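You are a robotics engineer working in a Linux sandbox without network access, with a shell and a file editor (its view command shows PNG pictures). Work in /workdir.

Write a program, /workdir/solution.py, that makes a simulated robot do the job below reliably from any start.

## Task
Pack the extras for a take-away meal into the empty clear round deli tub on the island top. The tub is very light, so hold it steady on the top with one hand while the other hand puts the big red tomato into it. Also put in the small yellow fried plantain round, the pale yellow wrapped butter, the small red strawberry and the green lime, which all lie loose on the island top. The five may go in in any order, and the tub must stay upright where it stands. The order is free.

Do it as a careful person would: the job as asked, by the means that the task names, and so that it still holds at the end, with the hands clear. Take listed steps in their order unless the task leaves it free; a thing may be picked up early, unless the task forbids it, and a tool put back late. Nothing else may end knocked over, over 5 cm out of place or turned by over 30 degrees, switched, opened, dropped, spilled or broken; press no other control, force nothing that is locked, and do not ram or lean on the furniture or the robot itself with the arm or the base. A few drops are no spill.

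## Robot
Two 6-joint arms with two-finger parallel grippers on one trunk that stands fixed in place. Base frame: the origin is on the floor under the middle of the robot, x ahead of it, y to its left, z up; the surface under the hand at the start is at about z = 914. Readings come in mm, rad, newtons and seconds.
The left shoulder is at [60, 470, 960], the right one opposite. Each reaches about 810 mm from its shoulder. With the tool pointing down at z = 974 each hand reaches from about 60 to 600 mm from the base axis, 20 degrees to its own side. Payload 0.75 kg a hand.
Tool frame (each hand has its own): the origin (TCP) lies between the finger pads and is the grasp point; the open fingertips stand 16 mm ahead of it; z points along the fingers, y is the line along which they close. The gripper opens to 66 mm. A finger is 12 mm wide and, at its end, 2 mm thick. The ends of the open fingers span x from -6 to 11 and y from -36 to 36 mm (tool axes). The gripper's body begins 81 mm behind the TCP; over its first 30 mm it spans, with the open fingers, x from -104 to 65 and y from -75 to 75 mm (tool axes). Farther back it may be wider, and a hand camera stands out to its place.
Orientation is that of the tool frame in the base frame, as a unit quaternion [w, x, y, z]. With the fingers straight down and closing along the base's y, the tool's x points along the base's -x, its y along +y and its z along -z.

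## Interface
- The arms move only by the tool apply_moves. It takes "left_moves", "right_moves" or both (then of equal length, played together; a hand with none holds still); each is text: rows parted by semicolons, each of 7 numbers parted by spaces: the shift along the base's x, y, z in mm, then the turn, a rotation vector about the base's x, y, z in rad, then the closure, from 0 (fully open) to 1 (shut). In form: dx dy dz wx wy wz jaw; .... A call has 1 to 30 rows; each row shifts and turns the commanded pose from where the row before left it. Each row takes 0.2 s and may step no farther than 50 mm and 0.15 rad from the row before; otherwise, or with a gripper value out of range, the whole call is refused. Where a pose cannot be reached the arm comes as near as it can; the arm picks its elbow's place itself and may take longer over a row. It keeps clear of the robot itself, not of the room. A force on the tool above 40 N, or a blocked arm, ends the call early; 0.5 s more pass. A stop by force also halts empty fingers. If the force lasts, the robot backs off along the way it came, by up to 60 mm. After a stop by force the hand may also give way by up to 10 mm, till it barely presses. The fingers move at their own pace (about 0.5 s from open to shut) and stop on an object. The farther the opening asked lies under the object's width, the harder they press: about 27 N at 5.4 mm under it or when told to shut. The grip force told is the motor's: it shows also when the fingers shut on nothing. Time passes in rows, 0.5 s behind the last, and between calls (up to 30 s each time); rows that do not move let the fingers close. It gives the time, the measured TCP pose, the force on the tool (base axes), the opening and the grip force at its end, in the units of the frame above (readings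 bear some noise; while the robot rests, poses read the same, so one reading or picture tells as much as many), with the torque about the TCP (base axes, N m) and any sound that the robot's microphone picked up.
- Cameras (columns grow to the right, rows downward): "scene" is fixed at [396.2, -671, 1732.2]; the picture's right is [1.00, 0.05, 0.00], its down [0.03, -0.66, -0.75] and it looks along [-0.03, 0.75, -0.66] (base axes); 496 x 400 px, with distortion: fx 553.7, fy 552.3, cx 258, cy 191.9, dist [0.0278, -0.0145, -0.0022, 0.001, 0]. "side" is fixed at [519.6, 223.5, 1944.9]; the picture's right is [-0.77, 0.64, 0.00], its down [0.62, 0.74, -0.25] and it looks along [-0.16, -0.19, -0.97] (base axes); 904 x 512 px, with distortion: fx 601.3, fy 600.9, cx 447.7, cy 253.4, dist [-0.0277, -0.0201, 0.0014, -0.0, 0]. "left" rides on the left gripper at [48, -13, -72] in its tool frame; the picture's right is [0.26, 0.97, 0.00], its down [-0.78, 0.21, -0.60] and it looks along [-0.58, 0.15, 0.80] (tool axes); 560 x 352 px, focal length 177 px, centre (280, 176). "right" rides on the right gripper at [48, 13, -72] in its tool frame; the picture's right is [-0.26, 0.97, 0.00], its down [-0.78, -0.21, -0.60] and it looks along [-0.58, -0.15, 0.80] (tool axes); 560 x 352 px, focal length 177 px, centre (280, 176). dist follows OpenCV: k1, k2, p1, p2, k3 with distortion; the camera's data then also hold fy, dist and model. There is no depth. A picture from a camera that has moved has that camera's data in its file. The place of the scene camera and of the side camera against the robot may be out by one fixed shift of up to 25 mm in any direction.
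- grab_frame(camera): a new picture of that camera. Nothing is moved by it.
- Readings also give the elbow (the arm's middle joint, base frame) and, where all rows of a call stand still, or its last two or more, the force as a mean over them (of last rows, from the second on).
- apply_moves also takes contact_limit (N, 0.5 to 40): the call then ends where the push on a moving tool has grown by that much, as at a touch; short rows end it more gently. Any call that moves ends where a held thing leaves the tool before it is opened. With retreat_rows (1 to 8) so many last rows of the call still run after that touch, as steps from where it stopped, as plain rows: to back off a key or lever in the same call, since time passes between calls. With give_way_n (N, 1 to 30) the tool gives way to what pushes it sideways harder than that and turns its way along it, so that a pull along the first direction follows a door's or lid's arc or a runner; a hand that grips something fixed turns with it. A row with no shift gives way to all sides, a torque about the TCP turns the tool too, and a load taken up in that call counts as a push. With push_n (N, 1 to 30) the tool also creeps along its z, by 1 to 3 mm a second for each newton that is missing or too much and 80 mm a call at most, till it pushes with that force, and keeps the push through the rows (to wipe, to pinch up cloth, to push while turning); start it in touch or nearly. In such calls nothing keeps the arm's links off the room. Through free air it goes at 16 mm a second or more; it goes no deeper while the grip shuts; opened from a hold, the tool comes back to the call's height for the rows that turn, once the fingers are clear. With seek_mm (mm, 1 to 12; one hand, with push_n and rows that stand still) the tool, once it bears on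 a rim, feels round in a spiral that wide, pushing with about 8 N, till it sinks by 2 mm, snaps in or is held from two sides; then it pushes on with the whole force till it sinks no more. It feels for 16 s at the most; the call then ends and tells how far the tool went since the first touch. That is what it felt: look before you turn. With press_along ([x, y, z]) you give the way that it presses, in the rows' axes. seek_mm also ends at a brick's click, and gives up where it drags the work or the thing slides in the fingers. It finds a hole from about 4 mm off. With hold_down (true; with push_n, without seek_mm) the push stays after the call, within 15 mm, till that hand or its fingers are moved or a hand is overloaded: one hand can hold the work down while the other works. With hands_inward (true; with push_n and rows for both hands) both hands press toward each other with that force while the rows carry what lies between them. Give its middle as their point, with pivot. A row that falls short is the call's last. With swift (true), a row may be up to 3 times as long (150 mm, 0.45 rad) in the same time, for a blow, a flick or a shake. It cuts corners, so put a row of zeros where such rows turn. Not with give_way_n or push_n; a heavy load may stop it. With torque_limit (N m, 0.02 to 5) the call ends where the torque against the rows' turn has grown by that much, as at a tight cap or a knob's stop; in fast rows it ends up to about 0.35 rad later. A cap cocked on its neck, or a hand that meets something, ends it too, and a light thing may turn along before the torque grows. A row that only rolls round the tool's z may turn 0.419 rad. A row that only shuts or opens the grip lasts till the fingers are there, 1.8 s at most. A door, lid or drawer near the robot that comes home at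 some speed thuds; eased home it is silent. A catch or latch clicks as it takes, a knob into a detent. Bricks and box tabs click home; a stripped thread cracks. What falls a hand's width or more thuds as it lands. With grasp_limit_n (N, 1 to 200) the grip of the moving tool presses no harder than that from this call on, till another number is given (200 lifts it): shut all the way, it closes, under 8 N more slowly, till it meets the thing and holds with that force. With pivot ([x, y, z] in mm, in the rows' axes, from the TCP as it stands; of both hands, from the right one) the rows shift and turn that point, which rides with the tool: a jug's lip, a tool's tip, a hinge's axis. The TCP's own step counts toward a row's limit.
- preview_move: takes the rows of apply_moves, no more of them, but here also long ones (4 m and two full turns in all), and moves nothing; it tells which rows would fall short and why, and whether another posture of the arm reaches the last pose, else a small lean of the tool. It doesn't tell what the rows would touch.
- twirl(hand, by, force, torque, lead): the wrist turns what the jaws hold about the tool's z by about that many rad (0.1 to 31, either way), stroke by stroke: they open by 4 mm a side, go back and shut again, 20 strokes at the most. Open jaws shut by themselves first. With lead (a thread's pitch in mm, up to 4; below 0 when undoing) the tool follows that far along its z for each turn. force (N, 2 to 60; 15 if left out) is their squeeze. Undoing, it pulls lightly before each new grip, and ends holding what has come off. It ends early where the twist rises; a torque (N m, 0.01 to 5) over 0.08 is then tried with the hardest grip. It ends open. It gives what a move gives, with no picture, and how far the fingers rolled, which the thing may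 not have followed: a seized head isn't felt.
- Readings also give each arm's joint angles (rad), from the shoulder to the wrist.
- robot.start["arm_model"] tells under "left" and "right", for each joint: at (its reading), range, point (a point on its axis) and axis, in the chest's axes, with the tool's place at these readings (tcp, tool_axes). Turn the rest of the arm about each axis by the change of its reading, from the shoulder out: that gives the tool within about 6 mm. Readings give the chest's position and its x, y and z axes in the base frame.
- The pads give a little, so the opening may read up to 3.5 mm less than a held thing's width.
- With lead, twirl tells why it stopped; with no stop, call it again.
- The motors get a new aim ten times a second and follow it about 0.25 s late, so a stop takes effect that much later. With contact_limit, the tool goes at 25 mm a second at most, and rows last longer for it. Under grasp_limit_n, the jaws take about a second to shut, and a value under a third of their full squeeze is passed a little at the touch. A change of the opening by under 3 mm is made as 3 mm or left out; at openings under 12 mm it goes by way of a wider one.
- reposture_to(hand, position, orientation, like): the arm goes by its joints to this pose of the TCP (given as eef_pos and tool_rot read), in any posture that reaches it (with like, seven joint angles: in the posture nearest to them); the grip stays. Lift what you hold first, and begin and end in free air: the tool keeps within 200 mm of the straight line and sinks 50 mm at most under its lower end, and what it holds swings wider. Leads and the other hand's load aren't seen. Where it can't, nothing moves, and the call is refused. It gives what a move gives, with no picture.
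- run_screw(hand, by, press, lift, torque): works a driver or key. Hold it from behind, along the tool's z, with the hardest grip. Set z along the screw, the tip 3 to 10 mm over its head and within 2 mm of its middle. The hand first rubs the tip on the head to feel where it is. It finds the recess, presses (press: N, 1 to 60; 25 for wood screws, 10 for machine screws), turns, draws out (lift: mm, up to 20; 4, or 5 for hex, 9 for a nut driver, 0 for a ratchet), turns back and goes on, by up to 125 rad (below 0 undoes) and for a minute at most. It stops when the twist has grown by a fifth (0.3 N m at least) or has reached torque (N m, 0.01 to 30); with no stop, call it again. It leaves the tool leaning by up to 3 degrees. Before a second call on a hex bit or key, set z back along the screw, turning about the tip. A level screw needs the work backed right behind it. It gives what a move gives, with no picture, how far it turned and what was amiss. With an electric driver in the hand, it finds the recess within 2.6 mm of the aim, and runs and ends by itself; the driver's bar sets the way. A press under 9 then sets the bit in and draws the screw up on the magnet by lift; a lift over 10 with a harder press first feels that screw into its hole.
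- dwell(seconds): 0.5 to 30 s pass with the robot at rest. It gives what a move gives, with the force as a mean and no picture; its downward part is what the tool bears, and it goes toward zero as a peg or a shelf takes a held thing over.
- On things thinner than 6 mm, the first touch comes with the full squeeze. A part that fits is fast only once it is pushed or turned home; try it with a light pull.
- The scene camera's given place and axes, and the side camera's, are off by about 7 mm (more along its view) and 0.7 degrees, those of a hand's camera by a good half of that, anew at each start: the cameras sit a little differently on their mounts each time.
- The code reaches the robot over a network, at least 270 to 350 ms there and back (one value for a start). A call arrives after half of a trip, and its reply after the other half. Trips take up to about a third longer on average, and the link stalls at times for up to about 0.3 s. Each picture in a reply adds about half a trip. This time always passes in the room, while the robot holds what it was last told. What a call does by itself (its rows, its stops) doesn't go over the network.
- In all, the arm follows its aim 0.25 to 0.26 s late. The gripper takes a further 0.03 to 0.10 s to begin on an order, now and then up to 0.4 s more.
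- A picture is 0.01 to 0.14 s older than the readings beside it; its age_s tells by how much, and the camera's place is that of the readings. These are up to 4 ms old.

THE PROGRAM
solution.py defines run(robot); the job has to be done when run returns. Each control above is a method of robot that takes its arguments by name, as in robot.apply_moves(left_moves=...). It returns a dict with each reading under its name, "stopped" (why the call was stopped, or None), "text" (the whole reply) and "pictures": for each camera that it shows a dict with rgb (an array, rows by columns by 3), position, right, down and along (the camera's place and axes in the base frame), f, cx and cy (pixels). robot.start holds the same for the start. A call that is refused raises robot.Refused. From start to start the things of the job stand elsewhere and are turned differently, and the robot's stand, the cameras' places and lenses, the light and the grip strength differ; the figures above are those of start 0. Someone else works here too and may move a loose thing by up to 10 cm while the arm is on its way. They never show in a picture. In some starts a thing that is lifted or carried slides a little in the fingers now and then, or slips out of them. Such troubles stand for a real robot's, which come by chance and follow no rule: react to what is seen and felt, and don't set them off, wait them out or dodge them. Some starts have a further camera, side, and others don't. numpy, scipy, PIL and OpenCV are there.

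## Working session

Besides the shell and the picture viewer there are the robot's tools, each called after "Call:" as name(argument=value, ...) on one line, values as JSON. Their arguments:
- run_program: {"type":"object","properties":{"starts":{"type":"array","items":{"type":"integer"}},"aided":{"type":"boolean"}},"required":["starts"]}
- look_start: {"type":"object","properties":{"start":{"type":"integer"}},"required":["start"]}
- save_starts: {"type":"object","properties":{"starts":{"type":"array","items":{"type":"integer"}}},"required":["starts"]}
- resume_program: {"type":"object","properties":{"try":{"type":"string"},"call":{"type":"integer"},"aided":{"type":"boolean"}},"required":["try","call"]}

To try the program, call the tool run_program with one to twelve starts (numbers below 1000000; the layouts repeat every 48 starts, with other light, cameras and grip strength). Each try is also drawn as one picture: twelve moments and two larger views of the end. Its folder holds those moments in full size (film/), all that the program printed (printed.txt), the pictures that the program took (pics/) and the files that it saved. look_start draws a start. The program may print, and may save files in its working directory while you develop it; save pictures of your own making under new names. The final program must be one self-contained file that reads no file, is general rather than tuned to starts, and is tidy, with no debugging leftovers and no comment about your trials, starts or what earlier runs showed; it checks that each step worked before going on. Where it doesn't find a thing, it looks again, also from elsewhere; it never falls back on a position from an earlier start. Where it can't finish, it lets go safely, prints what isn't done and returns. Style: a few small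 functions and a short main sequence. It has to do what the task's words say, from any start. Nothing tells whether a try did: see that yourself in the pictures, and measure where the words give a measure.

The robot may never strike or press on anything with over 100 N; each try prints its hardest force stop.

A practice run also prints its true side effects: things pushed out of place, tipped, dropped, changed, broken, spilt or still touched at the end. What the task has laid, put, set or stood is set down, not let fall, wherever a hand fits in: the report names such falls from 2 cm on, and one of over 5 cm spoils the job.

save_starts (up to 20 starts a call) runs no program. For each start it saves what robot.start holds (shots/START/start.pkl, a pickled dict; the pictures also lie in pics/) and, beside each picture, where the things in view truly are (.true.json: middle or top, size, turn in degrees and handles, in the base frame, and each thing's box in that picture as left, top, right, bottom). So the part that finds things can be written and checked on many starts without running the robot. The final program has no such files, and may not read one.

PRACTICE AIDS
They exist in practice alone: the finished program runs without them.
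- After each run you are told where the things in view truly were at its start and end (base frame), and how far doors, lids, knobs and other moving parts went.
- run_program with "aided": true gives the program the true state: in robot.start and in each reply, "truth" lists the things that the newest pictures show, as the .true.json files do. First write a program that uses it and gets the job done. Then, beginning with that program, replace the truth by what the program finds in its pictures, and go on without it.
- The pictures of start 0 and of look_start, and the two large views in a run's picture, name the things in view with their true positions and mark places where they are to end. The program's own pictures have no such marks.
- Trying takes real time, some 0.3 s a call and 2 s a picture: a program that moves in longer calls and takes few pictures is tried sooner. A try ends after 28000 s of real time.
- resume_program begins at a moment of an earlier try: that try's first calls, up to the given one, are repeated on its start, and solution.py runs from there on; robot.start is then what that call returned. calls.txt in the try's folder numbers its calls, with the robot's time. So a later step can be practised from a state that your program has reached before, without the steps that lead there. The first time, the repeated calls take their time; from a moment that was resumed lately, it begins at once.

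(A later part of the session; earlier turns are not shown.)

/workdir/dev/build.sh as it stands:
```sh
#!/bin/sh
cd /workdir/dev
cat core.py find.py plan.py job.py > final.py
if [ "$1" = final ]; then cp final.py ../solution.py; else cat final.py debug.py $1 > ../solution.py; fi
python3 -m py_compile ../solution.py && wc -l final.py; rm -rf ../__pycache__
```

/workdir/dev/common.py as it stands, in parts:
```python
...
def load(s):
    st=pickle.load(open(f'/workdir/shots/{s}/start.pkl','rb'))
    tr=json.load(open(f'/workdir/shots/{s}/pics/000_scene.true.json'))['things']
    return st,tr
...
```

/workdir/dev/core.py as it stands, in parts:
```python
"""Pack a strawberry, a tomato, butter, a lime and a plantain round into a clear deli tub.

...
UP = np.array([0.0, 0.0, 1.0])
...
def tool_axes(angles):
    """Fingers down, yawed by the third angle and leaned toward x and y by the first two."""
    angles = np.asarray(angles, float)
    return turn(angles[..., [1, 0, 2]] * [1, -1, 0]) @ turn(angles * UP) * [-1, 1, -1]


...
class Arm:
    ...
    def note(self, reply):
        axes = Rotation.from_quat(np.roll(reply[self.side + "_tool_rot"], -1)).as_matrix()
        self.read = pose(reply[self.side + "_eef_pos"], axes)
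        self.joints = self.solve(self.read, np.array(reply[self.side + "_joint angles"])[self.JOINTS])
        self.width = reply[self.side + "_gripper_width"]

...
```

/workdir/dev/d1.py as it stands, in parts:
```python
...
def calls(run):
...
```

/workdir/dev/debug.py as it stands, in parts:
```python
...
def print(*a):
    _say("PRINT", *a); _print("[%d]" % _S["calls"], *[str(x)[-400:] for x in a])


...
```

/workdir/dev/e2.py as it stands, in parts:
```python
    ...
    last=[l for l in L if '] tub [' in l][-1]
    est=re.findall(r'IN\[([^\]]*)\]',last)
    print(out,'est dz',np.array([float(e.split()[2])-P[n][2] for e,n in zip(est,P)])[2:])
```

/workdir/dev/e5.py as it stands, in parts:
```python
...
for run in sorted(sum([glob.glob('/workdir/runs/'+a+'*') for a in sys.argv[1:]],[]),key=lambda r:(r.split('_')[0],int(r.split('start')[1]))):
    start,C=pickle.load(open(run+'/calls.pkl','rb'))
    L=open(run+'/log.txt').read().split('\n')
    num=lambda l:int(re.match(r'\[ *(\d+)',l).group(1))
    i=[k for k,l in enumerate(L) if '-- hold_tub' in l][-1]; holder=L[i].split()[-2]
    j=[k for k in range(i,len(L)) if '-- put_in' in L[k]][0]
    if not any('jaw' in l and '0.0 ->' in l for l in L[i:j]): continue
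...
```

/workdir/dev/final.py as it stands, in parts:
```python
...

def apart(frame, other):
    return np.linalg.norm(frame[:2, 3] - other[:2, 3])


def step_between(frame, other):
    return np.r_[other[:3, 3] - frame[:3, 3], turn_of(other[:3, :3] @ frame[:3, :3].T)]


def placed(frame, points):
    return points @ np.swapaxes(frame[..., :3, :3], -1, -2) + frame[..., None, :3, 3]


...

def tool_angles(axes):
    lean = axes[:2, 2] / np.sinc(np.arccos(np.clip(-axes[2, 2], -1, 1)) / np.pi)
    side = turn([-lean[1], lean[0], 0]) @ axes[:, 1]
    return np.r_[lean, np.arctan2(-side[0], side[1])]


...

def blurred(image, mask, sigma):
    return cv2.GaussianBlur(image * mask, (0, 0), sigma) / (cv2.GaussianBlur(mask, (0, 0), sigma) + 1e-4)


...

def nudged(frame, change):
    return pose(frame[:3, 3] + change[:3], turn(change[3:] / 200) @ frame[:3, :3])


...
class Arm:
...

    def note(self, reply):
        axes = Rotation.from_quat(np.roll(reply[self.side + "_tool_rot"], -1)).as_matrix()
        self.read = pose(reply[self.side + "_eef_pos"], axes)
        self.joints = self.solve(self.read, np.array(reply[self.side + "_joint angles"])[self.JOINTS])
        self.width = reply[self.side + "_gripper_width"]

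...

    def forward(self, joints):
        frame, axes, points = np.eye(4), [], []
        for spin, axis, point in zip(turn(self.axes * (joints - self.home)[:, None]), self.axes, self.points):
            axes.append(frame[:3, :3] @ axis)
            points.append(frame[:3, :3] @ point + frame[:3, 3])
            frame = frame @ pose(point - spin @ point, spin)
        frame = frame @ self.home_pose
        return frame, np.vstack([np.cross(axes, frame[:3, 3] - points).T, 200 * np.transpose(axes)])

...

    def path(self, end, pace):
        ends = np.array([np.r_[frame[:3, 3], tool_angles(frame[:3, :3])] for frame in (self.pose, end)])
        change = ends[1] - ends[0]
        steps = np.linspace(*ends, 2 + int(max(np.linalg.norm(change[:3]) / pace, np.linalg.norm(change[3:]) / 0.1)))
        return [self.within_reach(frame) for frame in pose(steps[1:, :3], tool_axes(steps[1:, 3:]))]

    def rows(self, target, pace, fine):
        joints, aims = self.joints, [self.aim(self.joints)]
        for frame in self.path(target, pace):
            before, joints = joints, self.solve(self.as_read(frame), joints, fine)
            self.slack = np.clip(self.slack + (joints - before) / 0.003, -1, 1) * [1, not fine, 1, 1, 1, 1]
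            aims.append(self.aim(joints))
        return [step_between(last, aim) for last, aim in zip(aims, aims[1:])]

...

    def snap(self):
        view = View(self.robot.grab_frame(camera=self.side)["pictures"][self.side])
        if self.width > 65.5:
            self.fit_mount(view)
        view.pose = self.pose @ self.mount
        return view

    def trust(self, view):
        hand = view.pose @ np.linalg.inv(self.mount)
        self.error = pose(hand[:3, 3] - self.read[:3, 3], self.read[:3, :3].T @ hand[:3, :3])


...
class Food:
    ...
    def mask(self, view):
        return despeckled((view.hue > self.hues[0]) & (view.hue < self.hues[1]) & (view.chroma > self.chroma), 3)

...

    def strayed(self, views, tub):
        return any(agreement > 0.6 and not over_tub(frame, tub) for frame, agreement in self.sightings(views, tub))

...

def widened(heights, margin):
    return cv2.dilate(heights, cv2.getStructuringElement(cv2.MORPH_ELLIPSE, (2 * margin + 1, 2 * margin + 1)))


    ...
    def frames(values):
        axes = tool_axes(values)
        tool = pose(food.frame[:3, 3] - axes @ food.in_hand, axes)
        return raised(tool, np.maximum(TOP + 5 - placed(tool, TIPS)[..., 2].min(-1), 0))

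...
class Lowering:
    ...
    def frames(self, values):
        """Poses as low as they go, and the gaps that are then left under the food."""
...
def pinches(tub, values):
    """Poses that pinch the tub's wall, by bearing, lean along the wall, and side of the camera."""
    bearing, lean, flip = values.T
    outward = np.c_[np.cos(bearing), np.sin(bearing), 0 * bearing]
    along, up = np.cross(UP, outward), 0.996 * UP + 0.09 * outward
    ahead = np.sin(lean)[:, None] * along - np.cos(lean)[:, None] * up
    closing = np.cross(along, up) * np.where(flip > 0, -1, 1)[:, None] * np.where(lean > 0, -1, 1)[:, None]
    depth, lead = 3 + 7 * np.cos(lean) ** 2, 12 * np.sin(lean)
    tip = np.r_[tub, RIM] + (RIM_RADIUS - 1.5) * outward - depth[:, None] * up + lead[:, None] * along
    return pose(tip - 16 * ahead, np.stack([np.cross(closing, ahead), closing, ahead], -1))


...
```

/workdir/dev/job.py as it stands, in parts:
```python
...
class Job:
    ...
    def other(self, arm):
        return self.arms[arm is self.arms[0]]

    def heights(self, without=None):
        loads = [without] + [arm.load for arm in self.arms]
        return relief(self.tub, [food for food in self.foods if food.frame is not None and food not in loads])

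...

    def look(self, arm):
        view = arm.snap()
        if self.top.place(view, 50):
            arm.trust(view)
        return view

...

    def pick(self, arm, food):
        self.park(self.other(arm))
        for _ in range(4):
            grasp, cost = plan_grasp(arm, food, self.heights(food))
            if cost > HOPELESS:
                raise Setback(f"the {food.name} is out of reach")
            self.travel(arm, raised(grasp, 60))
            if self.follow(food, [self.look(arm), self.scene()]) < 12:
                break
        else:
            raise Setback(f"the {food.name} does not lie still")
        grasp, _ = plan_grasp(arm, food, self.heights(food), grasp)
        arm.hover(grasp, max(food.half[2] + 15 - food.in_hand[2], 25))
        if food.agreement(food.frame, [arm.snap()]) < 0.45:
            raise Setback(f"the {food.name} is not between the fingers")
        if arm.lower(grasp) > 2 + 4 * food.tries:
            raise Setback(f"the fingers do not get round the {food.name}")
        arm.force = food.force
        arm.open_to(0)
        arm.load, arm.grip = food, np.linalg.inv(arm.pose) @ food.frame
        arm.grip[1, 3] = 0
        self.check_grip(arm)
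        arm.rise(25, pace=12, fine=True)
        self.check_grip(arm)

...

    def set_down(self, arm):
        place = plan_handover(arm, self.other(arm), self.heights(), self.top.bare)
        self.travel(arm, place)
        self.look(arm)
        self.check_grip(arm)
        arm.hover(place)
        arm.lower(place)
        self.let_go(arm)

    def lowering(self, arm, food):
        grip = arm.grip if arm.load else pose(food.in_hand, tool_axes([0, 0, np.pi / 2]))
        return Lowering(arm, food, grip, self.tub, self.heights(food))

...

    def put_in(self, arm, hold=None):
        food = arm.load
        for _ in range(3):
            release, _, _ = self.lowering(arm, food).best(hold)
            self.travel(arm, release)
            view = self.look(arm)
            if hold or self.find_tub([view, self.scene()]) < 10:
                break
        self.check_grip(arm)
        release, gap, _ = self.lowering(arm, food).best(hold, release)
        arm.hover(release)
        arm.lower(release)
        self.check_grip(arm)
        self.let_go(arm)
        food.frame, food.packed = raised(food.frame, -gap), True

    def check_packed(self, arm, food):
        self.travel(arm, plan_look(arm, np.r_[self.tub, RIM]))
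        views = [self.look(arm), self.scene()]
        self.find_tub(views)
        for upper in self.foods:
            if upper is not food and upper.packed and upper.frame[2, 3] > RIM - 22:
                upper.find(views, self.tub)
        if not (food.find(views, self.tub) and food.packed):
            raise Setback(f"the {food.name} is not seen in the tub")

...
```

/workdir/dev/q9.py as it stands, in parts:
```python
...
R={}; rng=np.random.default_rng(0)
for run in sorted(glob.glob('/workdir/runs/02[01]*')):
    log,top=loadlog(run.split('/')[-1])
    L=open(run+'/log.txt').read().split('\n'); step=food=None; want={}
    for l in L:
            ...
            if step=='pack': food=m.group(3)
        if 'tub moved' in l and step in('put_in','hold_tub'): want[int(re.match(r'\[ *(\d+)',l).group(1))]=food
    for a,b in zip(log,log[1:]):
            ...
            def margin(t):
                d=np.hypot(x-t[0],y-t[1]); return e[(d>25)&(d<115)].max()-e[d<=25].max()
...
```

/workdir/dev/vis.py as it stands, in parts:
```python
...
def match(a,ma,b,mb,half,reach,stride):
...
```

```bash
cd /workdir/dev; cat > e6.py <<'E'
exec(open('core.py').read())
import pickle,sys,glob,re
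np.set_printoptions(precision=0,suppress=True,linewidth=220)
R=[]
for run in sorted(sum([glob.glob('/workdir/runs/'+a+'*') for a in sys.argv[1:]],[]),key=lambda r:(r.split('_')[0],int(r.split('start')[1]))):
    start,C=pickle.load(open(run+'/calls.pkl','rb'))
    L=open(run+'/log.txt').read().split('\n')
    num=lambda l:int(re.match(r'\[ *(\d+)',l).group(1))
    i=[k for k,l in enumerate(L) if '-- hold_tub' in l][-1]; holder=L[i].split()[-2]
    j=[k for k in range(i,len(L)) if '-- put_in' in L[k]][0]
    if not any('jaw' in l and '0.0 ->' in l for l in L[i:j]): continue
    n=num(L[j]); T=lambda n:C[n-1][3]['deli tub']
    lo=[l for l in L[i:j] if 'lowered' in l][-1]
    p,a,e=(np.array(x.split(),float) for x in re.findall(r'\[([^\]]*)\]',lo)[1:4])
    A=tool_axes(np.radians(a)); out=np.r_[A[:2,1]*np.sign(A[:2,1]@p[:2]),0]; out/=np.linalg.norm(out); along=np.cross(UP,out); s=np.sign(A[:,2]@along); lean=np.degrees(np.arccos(-A[2,2]))
    d=np.array(T(n)['centre'])-T(n-1)['centre']; sw=((T(n)['yaw']-T(n-1)['yaw']+180)%360-180)*s
    te=np.array(re.findall(r'\[([^\]]*)\]',[l for l in L[i:j] if 'tub moved' in l][-1])[1].split(),float)
    R.append([lean,sw,d@out,s*d@along,T(n)['tilt'],s*e@along,e[2],C[n-1][2][holder+'_gripper_width']])
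    print('%-6s %s s%+d flip%+d'%(run.split('/')[-1][1:].replace('start',''),holder[0],s,np.sign(A[2,0])),np.array(R[-1]),end=' | ' if len(R)%2 else '\n')
print('\nlean swing out along tilt err_along err_z width'); print(np.mean(R,0),np.std(R,0))
E
python3 e6.py 019 020 021 022
```

```text
19_1   l s-1 flip-1 [63.  4.  3. -5.  5.  0.  0.  5.] | 19_3   r s+1 flip-1 [64. 11.  1. -9.  7. -0. -2.  4.]
19_4   r s-1 flip+1 [63.  5.  3. -3.  4.  1.  1.  8.] | 19_5   r s+1 flip-1 [62.  9. -1. -8.  5.  1. -0.  6.]
19_6   r s+1 flip-1 [58.  8. -1. -6.  1.  0. -3.  7.] | 19_20  r s-1 flip+1 [63. -2.  4.  2.  2. -1.  0.  3.]
20_1   l s-1 flip-1 [61.  3.  3. -4.  4. -0.  0.  6.] | 20_5   r s+1 flip-1 [55.  2.  4. -3.  3. -1.  0.  3.]
20_6   r s+1 flip-1 [63. 10. -1. -7.  2.  1.  1.  3.] | 20_7   l s-1 flip-1 [62.  2.  5. -4.  5.  0. -0.  5.]
20_9   r s+1 flip-1 [63.  6.  3. -5.  6.  0. -2.  7.] | 20_11  l s-1 flip-1 [64.  8.  1. -8.  5. -0. -2.  6.]
20_13  l s-1 flip-1 [63.  5. -1. -4.  3.  0. -1.  8.] | 20_23  r s+1 flip-1 [62. 15. -1. -8.  2. -1.  2.  2.]
20_33  r s+1 flip+1 [58. 10.  4. -6.  1. -0. -2.  2.] | 20_34  r s+1 flip-1 [58.  7.  2. -6.  3. -1. -0.  2.]
20_36  r s+1 flip-1 [63.  3.  3. -4.  5.  0.  1.  5.] | 21_10  r s+1 flip+1 [60.  3.  4. -1.  4. -0. -1.  2.]
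21_12  r s+1 flip-1 [61.  3.  0. -2.  2. -0.  2.  5.] | 21_14  r s+1 flip-1 [60.  9. -1. -7.  4.  0. -1.  2.]
21_16  r s+1 flip+1 [53. -2. -0.  2.  0.  0.  2.  8.] | 21_18  r s+1 flip+1 [62. -3.  5.  4.  2. -0.  0.  2.]
21_19  r s-1 flip+1 [62. -0.  4.  0.  1.  0. -1.  2.] | 21_22  r s-1 flip-1 [64. 11. -2. -7.  3.  0. -1.  2.]
21_24  l s+1 flip-1 [ 59.  12.  -0. -10.   3.   0.  -0.   2.] | 21_25  r s+1 flip-1 [52.  3.  3. -4.  3.  0. -2.  6.]
21_26  r s+1 flip+1 [61.  2.  2. -2.  2. -1. -4.  8.] | 21_28  r s+1 flip-1 [62.  5.  1. -5.  5. -0. -1.  6.]
22_29  r s+1 flip+1 [ 54. -19.  -0.  17.   0.   0.   1.   2.] | 22_30  r s-1 flip+1 [64. -2.  9.  3.  1.  1.  2.  2.]
22_31  r s-1 flip-1 [63.  7.  2. -6.  1. -0.  0.  8.] | 22_32  r s+1 flip-1 [55.  5.  2. -4.  1. -0.  1.  6.]
22_35  l s-1 flip-1 [52.  2.  5. -0.  0.  1.  2.  5.] | 22_37  r s-1 flip+1 [53.  1.  4. -1.  3.  1. -2.  3.]
22_38  l s-1 flip-1 [62.  1.  2. -0.  1.  1.  2.  2.] | 22_39  r s-1 flip+1 [63.  5.  4. -2.  4. -0. -1.  3.]
22_40  r s+1 flip+1 [61.  6.  3. -5.  1.  0.  1.  5.] | 22_41  r s-1 flip-1 [63.  9.  1. -8.  6.  1. -1.  4.]
22_42  r s+1 flip-1 [59.  7.  4. -7.  3. -0. -4.  9.] | 22_43  r s+1 flip-1 [52.  9.  3. -7.  0. -1. -2.  5.]

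lean swing out along tilt err_along err_z width
[60.  4.  2. -4.  3.  0. -0.  5.] [4. 6. 2. 5. 2. 1. 2. 2.]
```

```bash
cd /workdir/dev; python3 - <<'E'
def edit(name, *pairs):
    s = open(name).read()
    for a, b in pairs:
        assert s.count(a) == 1, (name, a)
        s = s.replace(a, b)
    open(name, 'w').write(s)
def doc(head, text, indent=8):
    return head + '\n', head + '\n' + ' ' * indent + '"""' + text + '"""\n'

edit('plan.py', ('12 * np.sin(lean)', '15.5 * np.sin(lean)'),
 doc('def widened(heights, margin):', 'The relief with everything grown sideways by the margin.', 4))
edit('core.py',
 doc('def apart(frame, other):', 'The level distance between two frames.', 4),
 doc('def step_between(frame, other):', 'The shift and the turn from one frame to the other.', 4),
 doc('def placed(frame, points):', 'Points given in a frame, or in each of many, in the base frame.', 4),
 doc('def tool_angles(axes):', 'The inverse of tool_axes.', 4),
 doc('def blurred(image, mask, sigma):', 'A blur that draws only on the pixels of the mask.', 4),
 doc('def nudged(frame, change):', 'A frame shifted and turned; the turn is given in mm at a lever of 200 mm.', 4),
 doc('    def note(self, reply):', 'Take over the readings of a reply.'),
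 doc('    def forward(self, joints):', "The tool's pose at these joint angles, and its Jacobian."),
 doc('    def path(self, end, pace):', 'Poses on the straight way from here to the end, so many mm apart.'),
 doc('    def rows(self, target, pace, fine):', "The rows that lead to a pose, with the joints' lag allowed for."),
 doc('    def snap(self):', "A picture of the hand's camera."),
 doc('    def trust(self, view):', 'Correct the readings by a picture that was placed on the map.'),
)
edit('find.py',
 doc('    def strayed(self, views, tub):', 'Whether the views show it outside the tub.'),
)
edit('job.py',
 doc('    def heights(self, without=None):', 'The relief of the tub and of the foods that are not in a hand.'),
 doc('    def look(self, arm):', "Take a picture with a hand's camera, and learn from it where the hand is."),
 doc('    def pick(self, arm, food):', 'Come above a loose food, look where it lies now, grip it and lift it.'),
 doc('    def set_down(self, arm):', 'Set the held food down on free top between the arms.'),
 doc('    def lowering(self, arm, food):', 'The ways of lowering a food with this hand, as it is held or as it would be.'),
 doc('    def put_in(self, arm, hold=None):', 'Lower the held food into the tub, clear of the hand that holds the tub if one does, and let go.'),
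 doc('    def check_packed(self, arm, food):', 'Look into the tub: the food has to be there, and what lies on top may have shifted.'),
)
E
./build.sh final; awk 'length>120{print FILENAME":"FNR": "length}' final.py; grep -n -i "truth\|debug\|start [0-9]\|run [0-9]\|open(\|pickle\|DEV" ../solution.py; sed -n '/^class Job/,$p' ../solution.py | sed -n '118,175p'
```

```text
1103 final.py
        if arm.load:
            arm.load.frame, arm.load = arm.pose @ arm.grip, None
        arm.rise(25, pace=10, fine=True)
        arm.rise(self.clear(arm, arm.pose) - arm.pose[2, 3])
        arm.open_to(66)

    # steps

    def pick(self, arm, food):
        """Come above a loose food, look where it lies now, grip it and lift it."""
        self.park(self.other(arm))
        for _ in range(4):
            grasp, cost = plan_grasp(arm, food, self.heights(food))
            if cost > HOPELESS:
                raise Setback(f"the {food.name} is out of reach")
            self.travel(arm, raised(grasp, 60))
            if self.follow(food, [self.look(arm), self.scene()]) < 12:
                break
        else:
            raise Setback(f"the {food.name} does not lie still")
        grasp, _ = plan_grasp(arm, food, self.heights(food), grasp)
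        arm.hover(grasp, max(food.half[2] + 15 - food.in_hand[2], 25))
        if food.agreement(food.frame, [arm.snap()]) < 0.45:
            raise Setback(f"the {food.name} is not between the fingers")
        if arm.lower(grasp) > 2 + 4 * food.tries:
            raise Setback(f"the fingers do not get round the {food.name}")
        arm.force = food.force
        arm.open_to(0)
        arm.load, arm.grip = food, np.linalg.inv(arm.pose) @ food.frame
        arm.grip[1, 3] = 0
        self.check_grip(arm)
        arm.rise(25, pace=12, fine=True)
        self.check_grip(arm)

    @staticmethod
    def holds(arm):
        return arm.load is not None and 0.6 < arm.width / (2 * arm.load.half[0]) < 1.35

    def check_grip(self, arm):
        if not self.holds(arm):
            raise Setback(f"the {arm.load.name} is not in the hand")

    def set_down(self, arm):
        """Set the held food down on free top between the arms."""
        place = plan_handover(arm, self.other(arm), self.heights(), self.top.bare)
        self.travel(arm, place)
        self.look(arm)
        self.check_grip(arm)
        arm.hover(place)
        arm.lower(place)
        self.let_go(arm)

    def lowering(self, arm, food):
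        """The ways of lowering a food with this hand, as it is held or as it would be."""
        grip = arm.grip if arm.load else pose(food.in_hand, tool_axes([0, 0, np.pi / 2]))
        return Lowering(arm, food, grip, self.tub, self.heights(food))

    def hold_tub(self, holder, arm):
```

```bash
cd /workdir; ls; wc -l solution.py; python3 -c "import ast;ast.parse(open('solution.py').read());print('ok')"; grep -n -i "truth\|debug\|pickle\|open(" solution.py | head
```

```text
dev
head.txt
pics
runs
shots
solution.py
start0
1103 solution.py
ok
```

```bash
cd /workdir; sed -n 1,420p solution.py
```

```text
"""Pack a strawberry, a tomato, butter, a lime and a plantain round into a clear deli tub.

The arms' readings are too rough for the narrow tub, so the veins of the stone top serve as a map: each
picture of a hand's camera is placed on it, and that tells where the hand truly is. The foods are found by
colour and size, the tub by the rings that it draws over the veins. The five only just fit, so each is lowered
to the lowest free place by the wall. After any setback the hands are freed and the top is surveyed anew.
Lengths are in mm and angles in rad, in the base frame; a frame or pose is a 4 x 4 matrix.
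"""
import itertools

import cv2
import numpy as np
from scipy.optimize import least_squares
from scipy.spatial.transform import Rotation

TOP = 914.0                                   # height of the island top
MAP_X, MAP_Y = 150, -650                      # first cell of the map, which has 1 mm a cell and its rows along x
MAP_ROWS, MAP_COLS = 700, 1300
UP = np.array([0.0, 0.0, 1.0])
STRETCHED, REACH = 606, 578                   # shoulder to wrist with the arm straight, and as far as is used
WRIST = 200                                   # wrist to TCP
FLOOR, RIM = TOP + 5, TOP + 78                # the tub
FOOT_RADIUS, RIM_RADIUS, WALL = 44, 55, 3     # its outline and the thickness of its wall
ON_TOP = np.array([15, 15, 1, 0.1, 0.1, 3])   # doubt in the place (mm) and turn (rad) of a food
IN_TUB = np.array([12, 12, 12, 0.4, 0.4, 0.4])
TALLEST = TOP + 62                            # no loose food stands higher
HOPELESS = 30                                 # a plan that costs more is not tried


class Setback(Exception):
    """A step did not work."""


# ---------------------------------------------------------------- geometry

def turn(vector):
    return Rotation.from_rotvec(vector).as_matrix()


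def turn_of(matrix):
    return Rotation.from_matrix(matrix).as_rotvec()


def pose(place, axes):
    result = np.zeros(np.shape(axes)[:-2] + (4, 4))
    result[..., :3, :3], result[..., :3, 3], result[..., 3, 3] = axes, place, 1
    return result


def raised(frame, height):
    return pose(frame[..., :3, 3] + np.multiply.outer(height, UP), frame[..., :3, :3])


def apart(frame, other):
    """The level distance between two frames."""
    return np.linalg.norm(frame[:2, 3] - other[:2, 3])


def step_between(frame, other):
    """The shift and the turn from one frame to the other."""
    return np.r_[other[:3, 3] - frame[:3, 3], turn_of(other[:3, :3] @ frame[:3, :3].T)]


def placed(frame, points):
    """Points given in a frame, or in each of many, in the base frame."""
    return points @ np.swapaxes(frame[..., :3, :3], -1, -2) + frame[..., None, :3, 3]


def tool_axes(angles):
    """Fingers down, yawed by the third angle and leaned toward x and y by the first two."""
    angles = np.asarray(angles, float)
    return turn(angles[..., [1, 0, 2]] * [1, -1, 0]) @ turn(angles * UP) * [-1, 1, -1]


def tool_angles(axes):
    """The inverse of tool_axes."""
    lean = axes[:2, 2] / np.sinc(np.arccos(np.clip(-axes[2, 2], -1, 1)) / np.pi)
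    side = turn([-lean[1], lean[0], 0]) @ axes[:, 1]
    return np.r_[lean, np.arctan2(-side[0], side[1])]


def yaw_of(frames):
    return np.arctan2(-frames[:, 0, 1], frames[:, 1, 1])


def circle(count):
    angles = 2 * np.pi * np.arange(count) / count
    return np.c_[np.cos(angles), np.sin(angles)]


def search(cost, low, high):
    """The values between these bounds with the least cost, and that cost."""
    random, low, high = np.random.default_rng(0), np.array(low, float), np.array(high, float)
    tries = random.uniform(low, high, (8, 300, len(low)))
    costs = np.concatenate([cost(batch) for batch in tries])
    best, least = np.vstack(tries)[costs.argsort()[:24]], np.sort(costs)[:24]
    for spread in np.geomspace(0.08, 0.004, 24):
        tries = np.clip(best + spread * (high - low) * random.normal(size=(10, *best.shape)), low, high)
        costs = np.vstack([cost(np.vstack(tries)).reshape(10, -1), least])
        best, least = np.concatenate([tries, best[None]])[costs.argmin(0), np.arange(24)], costs.min(0)
    return best[least.argmin()], least.min()


# ---------------------------------------------------------------- pictures

def blurred(image, mask, sigma):
    """A blur that draws only on the pixels of the mask."""
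    return cv2.GaussianBlur(image * mask, (0, 0), sigma) / (cv2.GaussianBlur(mask, (0, 0), sigma) + 1e-4)


def despeckled(mask, size):
    return cv2.morphologyEx(np.uint8(mask), cv2.MORPH_OPEN, np.ones((size, size)))


def warped(image, warp, shape):
    return cv2.warpPerspective(image, warp, shape[::-1], flags=cv2.INTER_LINEAR | cv2.WARP_INVERSE_MAP)


class View:
    """A picture, its camera's pose and what each pixel shows."""

    def __init__(self, picture):
        self.lens = np.array([[picture["f"], 0, picture["cx"] - 0.5],
                              [0, picture.get("fy", picture["f"]), picture["cy"] - 0.5], [0, 0, 1]])
        self.rgb = cv2.undistort(np.ascontiguousarray(picture["rgb"]), self.lens,
                                 np.array(picture.get("dist", [0] * 5), float))
        axes = turn(turn_of(np.c_[picture["right"], picture["down"], picture["along"]]))
        self.pose = pose(picture["position"], axes)
        soft = cv2.GaussianBlur(self.rgb.astype(np.float32), (0, 0), 0.9)
        level = soft.mean(2)
        low, high = np.percentile(level[level > 0.5 * np.percentile(level, 95)], [30, 80])
        white = np.median(soft[(level >= low) & (level <= high)], 0)
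        light, a, b = cv2.split(cv2.cvtColor(np.minimum(0.75 * soft / white, 1), cv2.COLOR_RGB2LAB))
        self.chroma, self.hue = np.hypot(a, b), np.degrees(np.arctan2(b, a))
        self.dark = despeckled((light < 42) & (self.chroma < 14), 5)
        coloured = despeckled((self.chroma > 13) | (b - a > 7), 3)
        self.stone = 1 - cv2.dilate(self.dark | coloured, np.ones((7, 7)))
        self.grey = np.log(self.rgb.astype(np.float32).mean(2) + 8)

    def pixels(self, points):
        seen = (points - self.pose[:3, 3]) @ self.pose[:3, :3] @ self.lens.T
        return seen[..., :2] / np.maximum(seen[..., 2:], 1e-3)

    def rays(self, pixels):
        rays = np.c_[pixels, np.ones(len(pixels))] @ np.linalg.inv(self.lens).T @ self.pose[:3, :3].T
        return rays / np.linalg.norm(rays, axis=1)[:, None]

    def ground(self, pixels, height=TOP):
        rays = self.rays(pixels)
        return self.pose[:3, 3] + rays * (height - self.pose[2, 3]) / rays[:, 2:]

    def flat(self, step=1):
        """The picture laid onto the top as map cells, and a weight for each cell."""
        x, y = np.ogrid[MAP_X:MAP_X + MAP_ROWS:step, MAP_Y:MAP_Y + MAP_COLS:step]
        eye, axes = self.pose[:3, 3], self.pose[:3, :3]
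        warp = self.lens @ axes.T @ np.c_[[0, step, 0], [step, 0, 0], [MAP_X, MAP_Y, TOP] - eye]
        grey, stone = (warped(image, warp, (x.size, y.size)) for image in (self.grey, self.stone))
        depth = (x - eye[0]) * axes[0, 2] + (y - eye[1]) * axes[1, 2] + (TOP - eye[2]) * axes[2, 2]
        grain = depth ** 2 / self.lens[0, 0] / (eye[2] - TOP)
        usable = (depth > 10) & (grain < 5) & (np.hypot(x - eye[0], y - eye[1]) < 3 * (eye[2] - TOP))
        return grey, np.float32(stone * usable / np.maximum(grain, 1.5) ** 2)


def match_patches(image, mask, reference, known, half, reach, stride):
    """Cells of the image and where their patches lie in the reference."""
    size = 2 * half + 1
    enough = (cv2.blur(mask, (size, size)) > 0.8) & (cv2.blur(known, (size, size)) > 0.5)
    padded = np.pad(reference, reach)
    pairs = []
    for i, j in np.argwhere(enough[half:-half:stride, half:-half:stride]) * stride:
        fit = cv2.matchTemplate(padded[i:i + size + 2 * reach, j:j + size + 2 * reach],
                                image[i:i + size, j:j + size], cv2.TM_CCORR_NORMED)
        _, best, _, (u, v) = cv2.minMaxLoc(fit)
        if best > 0.55 and 0 < u < 2 * reach and 0 < v < 2 * reach:
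            before, after = fit[[v - 1, v], [u, u - 1]], fit[[v + 1, v], [u, u + 1]]
            peak = np.array([v, u]) + (after - before) / (2 * (2 * best - after - before) + 1e-9)
            pairs.append([[i, j], [i, j] + peak - reach])
    return np.reshape(pairs, (-1, 2, 2)) + half


def nudged(frame, change):
    """A frame shifted and turned; the turn is given in mm at a lever of 200 mm."""
    return pose(frame[:3, 3] + change[:3], turn(change[3:] / 200) @ frame[:3, :3])


class TopMap:
    """The veins of the stone top, by which any picture of it can be placed."""

    def __init__(self):
        self.total = np.zeros((MAP_ROWS, MAP_COLS), np.float32)
        self.weight = np.zeros((MAP_ROWS, MAP_COLS), np.float32)
        self.bare = np.zeros((MAP_ROWS, MAP_COLS), np.uint8)

    def add(self, view):
        grey, weight = view.flat()
        mask = np.float32(weight > 0)
        weight = weight * cv2.blur(mask, (15, 15)) ** 4
        self.total += weight * (grey - blurred(grey, mask, 25))
        self.weight += weight
        self.known = np.float32(self.weight > 0)
        self.grey = self.total / (self.weight + 1e-9)
        self.veins = (blurred(self.grey, self.known, 1.2) - blurred(self.grey, self.known, 6)) * self.known

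    def place(self, view, doubt=90):
        """Correct the view's pose; gives its matched pixels and their places, or None."""
        guess = view.pose
        for step, half, reach, stride, slack in ((2, 12, doubt // 2, 8, 5), (1, 18, 10, 16, 1.5), (1, 16, 4, 14, 1)):
            grey, weight = view.flat(step)
            mask = np.float32(weight > 0)
            veins = (blurred(grey, mask, max(1.2 / step, 0.9)) - blurred(grey, mask, 6 / step)) * mask
            reference = cv2.resize(self.veins, None, fx=1 / step, fy=1 / step, interpolation=cv2.INTER_AREA)
            pairs = match_patches(veins, mask, reference, self.known[::step, ::step], half, reach, stride)
            pairs = step * pairs + [MAP_X, MAP_Y]
            agree = cv2.findHomography(pairs[:, 0], pairs[:, 1], cv2.RANSAC, slack)[1] if len(pairs) > 11 else None
            if agree is None or agree.sum() < (12 if step > 1 else 30):
                view.pose = guess
                return None
            seen, places = np.insert(pairs[agree.ravel() > 0], 2, TOP, axis=2).transpose(1, 0, 2)
            pixels, before = view.pixels(seen), view.pose

            def misfit(change):
                view.pose = nudged(before, change)
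                return np.r_[(view.ground(pixels) - places)[:, :2].ravel(), change / 40]

            misfit(least_squares(misfit, np.zeros(6), loss="soft_l1", f_scale=0.5).x)
        for i, j in np.int32(places[:, :2] - [MAP_X, MAP_Y]):
            self.bare[i - 15:i + 15, j - 15:j + 15] = 1
        return pixels, places


def adjust(scene, views, matches, read_places):
    """Fit the scene camera's pose so that the hand views agree with it and with the arms' readings."""
    pairs = [(pixels[::1 + len(pixels) // 120], scene.pixels(places[::1 + len(pixels) // 120]))
             for pixels, places in matches]
    cameras = [scene, *views]
    before = [camera.pose for camera in cameras]

    def misfit(changes):
        for camera, frame, change in zip(cameras, before, changes.reshape(-1, 6)):
            camera.pose = nudged(frame, change)
        return np.concatenate([(view.pixels(scene.ground(other)) - own).ravel()
                               for view, (own, other) in zip(views, pairs)]
                              + [(view.pose[:3, 3] - place) / 8 for view, place in zip(views, read_places)]
                              + [changes[:3] / 40])

    misfit(least_squares(misfit, np.zeros(6 * len(cameras)), loss="soft_l1").x)


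# ---------------------------------------------------------------- arms

class Arm:
    """One arm: its kinematics, the lag of its soft joints and where its hand truly is."""

    JOINTS = [0, 1, 3, 4, 5, 6]
    SAG = np.array([0, 48, 35, 0, -80, 0]) * 1e-6         # rad for each mm of lever
    FRICTION = np.array([3, 3, 7, 3.7, 5.5, 3.5]) * 1e-3  # rad
    LOAD_FRICTION = np.array([0, 30, 9, 0, 0, 0]) * 1e-6  # rad for each mm of lever

    def __init__(self, robot, side):
        self.robot, self.side = robot, side
        model, chest = robot.start["arm_model"][side], np.array(robot.start["chest position"])
        self.home, self.limits, self.points, self.axes = (
            np.array(model[key])[self.JOINTS] for key in ("at", "range", "point", "axis"))
        self.points = self.points + chest
        self.shoulder = self.points[1]
        self.home_pose = pose(model["tcp"] + chest, turn(turn_of(np.transpose(model["tool_axes"]))))
        self.slack = np.zeros(6)       # for each joint, the side from which its friction is taken up
        self.jaw, self.force = 0.0, 5
        self.error = np.eye(4)         # the true pose against the one read
        self.outward = np.sign(self.shoulder[1])
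        self.load = self.grip = None   # the food in the hand, and its frame in tool axes
        self.note(robot.start)
        first = View(robot.start["pictures"][side])
        self.mount = np.linalg.inv(self.read) @ first.pose
        self.brightest = first.rgb.max(2)
        self.fit_mount(first)

    def note(self, reply):
        """Take over the readings of a reply."""
        axes = Rotation.from_quat(np.roll(reply[self.side + "_tool_rot"], -1)).as_matrix()
        self.read = pose(reply[self.side + "_eef_pos"], axes)
        self.joints = self.solve(self.read, np.array(reply[self.side + "_joint angles"])[self.JOINTS])
        self.width = reply[self.side + "_gripper_width"]

    def true(self, frame):
        return pose(frame[..., :3, 3] + self.error[:3, 3], frame[..., :3, :3] @ self.error[:3, :3])

    def as_read(self, frame):
        return pose(frame[..., :3, 3] - self.error[:3, 3], frame[..., :3, :3] @ self.error[:3, :3].T)

    @property
    def pose(self):
        return self.true(self.read)

    def forward(self, joints):
        """The tool's pose at these joint angles, and its Jacobian."""
        frame, axes, points = np.eye(4), [], []
        for spin, axis, point in zip(turn(self.axes * (joints - self.home)[:, None]), self.axes, self.points):
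            axes.append(frame[:3, :3] @ axis)
            points.append(frame[:3, :3] @ point + frame[:3, 3])
            frame = frame @ pose(point - spin @ point, spin)
        frame = frame @ self.home_pose
        return frame, np.vstack([np.cross(axes, frame[:3, 3] - points).T, 200 * np.transpose(axes)])

    def solve(self, target, joints, fine=False):
        """The joint angles for a pose. Fine moves leave the shoulder still and lean the tool a little instead."""
        weights = np.repeat([1, 0.15 if fine else 1], 3)
        for _ in range(40):
            frame, jacobian = self.forward(joints)
            miss = weights * np.repeat([1, 200], 3) * step_between(frame, target)
            jacobian = weights[:, None] * jacobian * [1, not fine, 1, 1, 1, 1]
            step = np.linalg.solve(jacobian.T @ jacobian + 4 * np.eye(6), jacobian.T @ miss)
            joints = np.clip(joints + step * 0.3 / max(np.abs(step).max(), 0.3), *self.limits.T)
            if np.abs(step).max() < 1e-4:
                break
        return joints

    def lag(self, joints):
        """How far each joint sags under its command, and how far its friction lets it trail."""
        lever = self.forward(joints)[1][2]
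        return self.SAG * lever, self.FRICTION + self.LOAD_FRICTION * np.abs(lever)

    def aim(self, joints):
        """The command that leaves the soft joints at these angles."""
        sag, band = self.lag(joints)
        return self.forward(joints + sag + self.slack * band)[0]

    def strain(self, frames):
        """How far poses lie beyond the arm's reach or its wrist's easy range; 0 within them."""
        frames = self.as_read(frames)
        wrist = frames[:, :3, 3] - WRIST * frames[:, :3, 2] - self.shoulder
        span = np.linalg.norm(wrist, axis=1)
        side = np.cross(UP, wrist) / np.hypot(*wrist.T[:2])[:, None]
        stoop = turn(side * np.arccos(np.minimum(span / STRETCHED, 1))[:, None])
        forearm = np.einsum("nij,nj->ni", stoop, wrist) / span[:, None]
        hinge = np.cross(forearm, frames[:, :3, 2])
        bend = np.arccos(np.clip((forearm * frames[:, :3, 2]).sum(1), -1, 1))
        twist = np.arctan2((hinge * np.cross(forearm, side)).sum(1), (hinge * side).sum(1))
        roll = np.arctan2((hinge * frames[:, :3, 0]).sum(1), (hinge * frames[:, :3, 1]).sum(1))
        roll += 2 * np.pi * np.round((np.arctan2(wrist[:, 1], wrist[:, 0]) - yaw_of(frames) - roll) / (2 * np.pi))
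        beyond = np.maximum([0.35 - bend, bend - 2.1, np.abs(twist) - 1.3, np.abs(roll) - 2.8], 0)
        return np.maximum(span - REACH, 0) + np.maximum(220 - span, 0) + 100 * beyond.sum(0)

    def within_reach(self, frame):
        """The pose, leaned away from the shoulder as far as the arm's length asks."""
        place, axes = self.as_read(frame)[:3, 3], self.as_read(frame)[:3, :3]
        span, spin = np.linalg.norm(place - self.shoulder), np.cross(axes[:, 2], place - self.shoulder)
        allowed = np.arccos(np.clip((span ** 2 + WRIST ** 2 - (REACH + 2) ** 2) / (2 * WRIST * span), -1, 1))
        excess = max(np.arccos(axes[:, 2] @ (place - self.shoulder) / span) - allowed, 0)
        return self.true(pose(place, turn(excess * spin / np.linalg.norm(spin)) @ axes))

    def path(self, end, pace):
        """Poses on the straight way from here to the end, so many mm apart."""
        ends = np.array([np.r_[frame[:3, 3], tool_angles(frame[:3, :3])] for frame in (self.pose, end)])
        change = ends[1] - ends[0]
        steps = np.linspace(*ends, 2 + int(max(np.linalg.norm(change[:3]) / pace, np.linalg.norm(change[3:]) / 0.1)))
        return [self.within_reach(frame) for frame in pose(steps[1:, :3], tool_axes(steps[1:, 3:]))]

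    def rows(self, target, pace, fine):
        """The rows that lead to a pose, with the joints' lag allowed for."""
        joints, aims = self.joints, [self.aim(self.joints)]
        for frame in self.path(target, pace):
            before, joints = joints, self.solve(self.as_read(frame), joints, fine)
            self.slack = np.clip(self.slack + (joints - before) / 0.003, -1, 1) * [1, not fine, 1, 1, 1, 1]
            aims.append(self.aim(joints))
        return [step_between(last, aim) for last, aim in zip(aims, aims[1:])]

    def move(self, target, pace=30, fine=False):
        """Go straight to a pose, by so many mm a row. Friction alone can stop a stretched arm; it then goes on."""
        for _ in range(4):
            stopped = self.send(self.rows(target, pace, fine))
            if not stopped:
                return
            if np.linalg.norm(self.read[:3] @ [0, 0, -WRIST, 1] - self.shoulder) < 530:
                break
        raise Setback(stopped)

    def rise(self, height, **options):
        if height > 2:
            self.move(raised(self.pose, height), **options)

    def hover(self, target, height=28):
        """Come to a place above a pose from which fine moves reach it."""
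        above = self.solve(self.as_read(raised(target, height)), self.solve(self.as_read(target), self.joints), True)
        self.move(self.true(self.forward(above)[0]), 20)

    def lower(self, target):
        """Come down on a pose in fine steps, or on what stands in the way; gives the height that is left."""
        left, pressed = self.pose[2, 3] - target[2, 3], 0
        for _ in range(8):
            if pressed > 12 or left < 2.5 and apart(self.pose, target) < 2.5:
                break
            step = min(9, 14 - pressed)
            before, asked = left, (left - step) * (left > step + 2)
            self.move(raised(target, asked), 7, True)
            left = self.pose[2, 3] - target[2, 3]
            pressed = max(left - asked, 0) + pressed * (before - left < 3)
        if pressed > 12:
            self.send([np.r_[(pressed - 8) * UP, 0, 0, 0]])
        return left

    def send(self, rows, **options):
        """Play rows; gives why they were stopped, if they were."""
        lines = []
        for row in rows:
            parts = int(max(np.linalg.norm(row[:3]) / 49, np.linalg.norm(row[3:]) / 0.145)) + 1
            lines += [" ".join(f"{value:.5f}" for value in (*row / parts, self.jaw))] * parts
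        for first in range(0, len(lines), 30):
            try:
                reply = self.robot.apply_moves(**{self.side + "_moves": ";".join(lines[first:first + 30])}, **options)
            except self.robot.Refused as refusal:
                raise Setback(refusal) from None
            self.note(reply)
            if reply["stopped"]:
                self.slack = np.clip(-np.divide(*self.lag(self.joints)), -1, 1)
                if "left the tool" in reply["stopped"]:
                    food, self.load = self.load, None
                    raise Setback(f"the {food.name if food else 'tub'} slipped from the fingers")
                return reply["stopped"]
```

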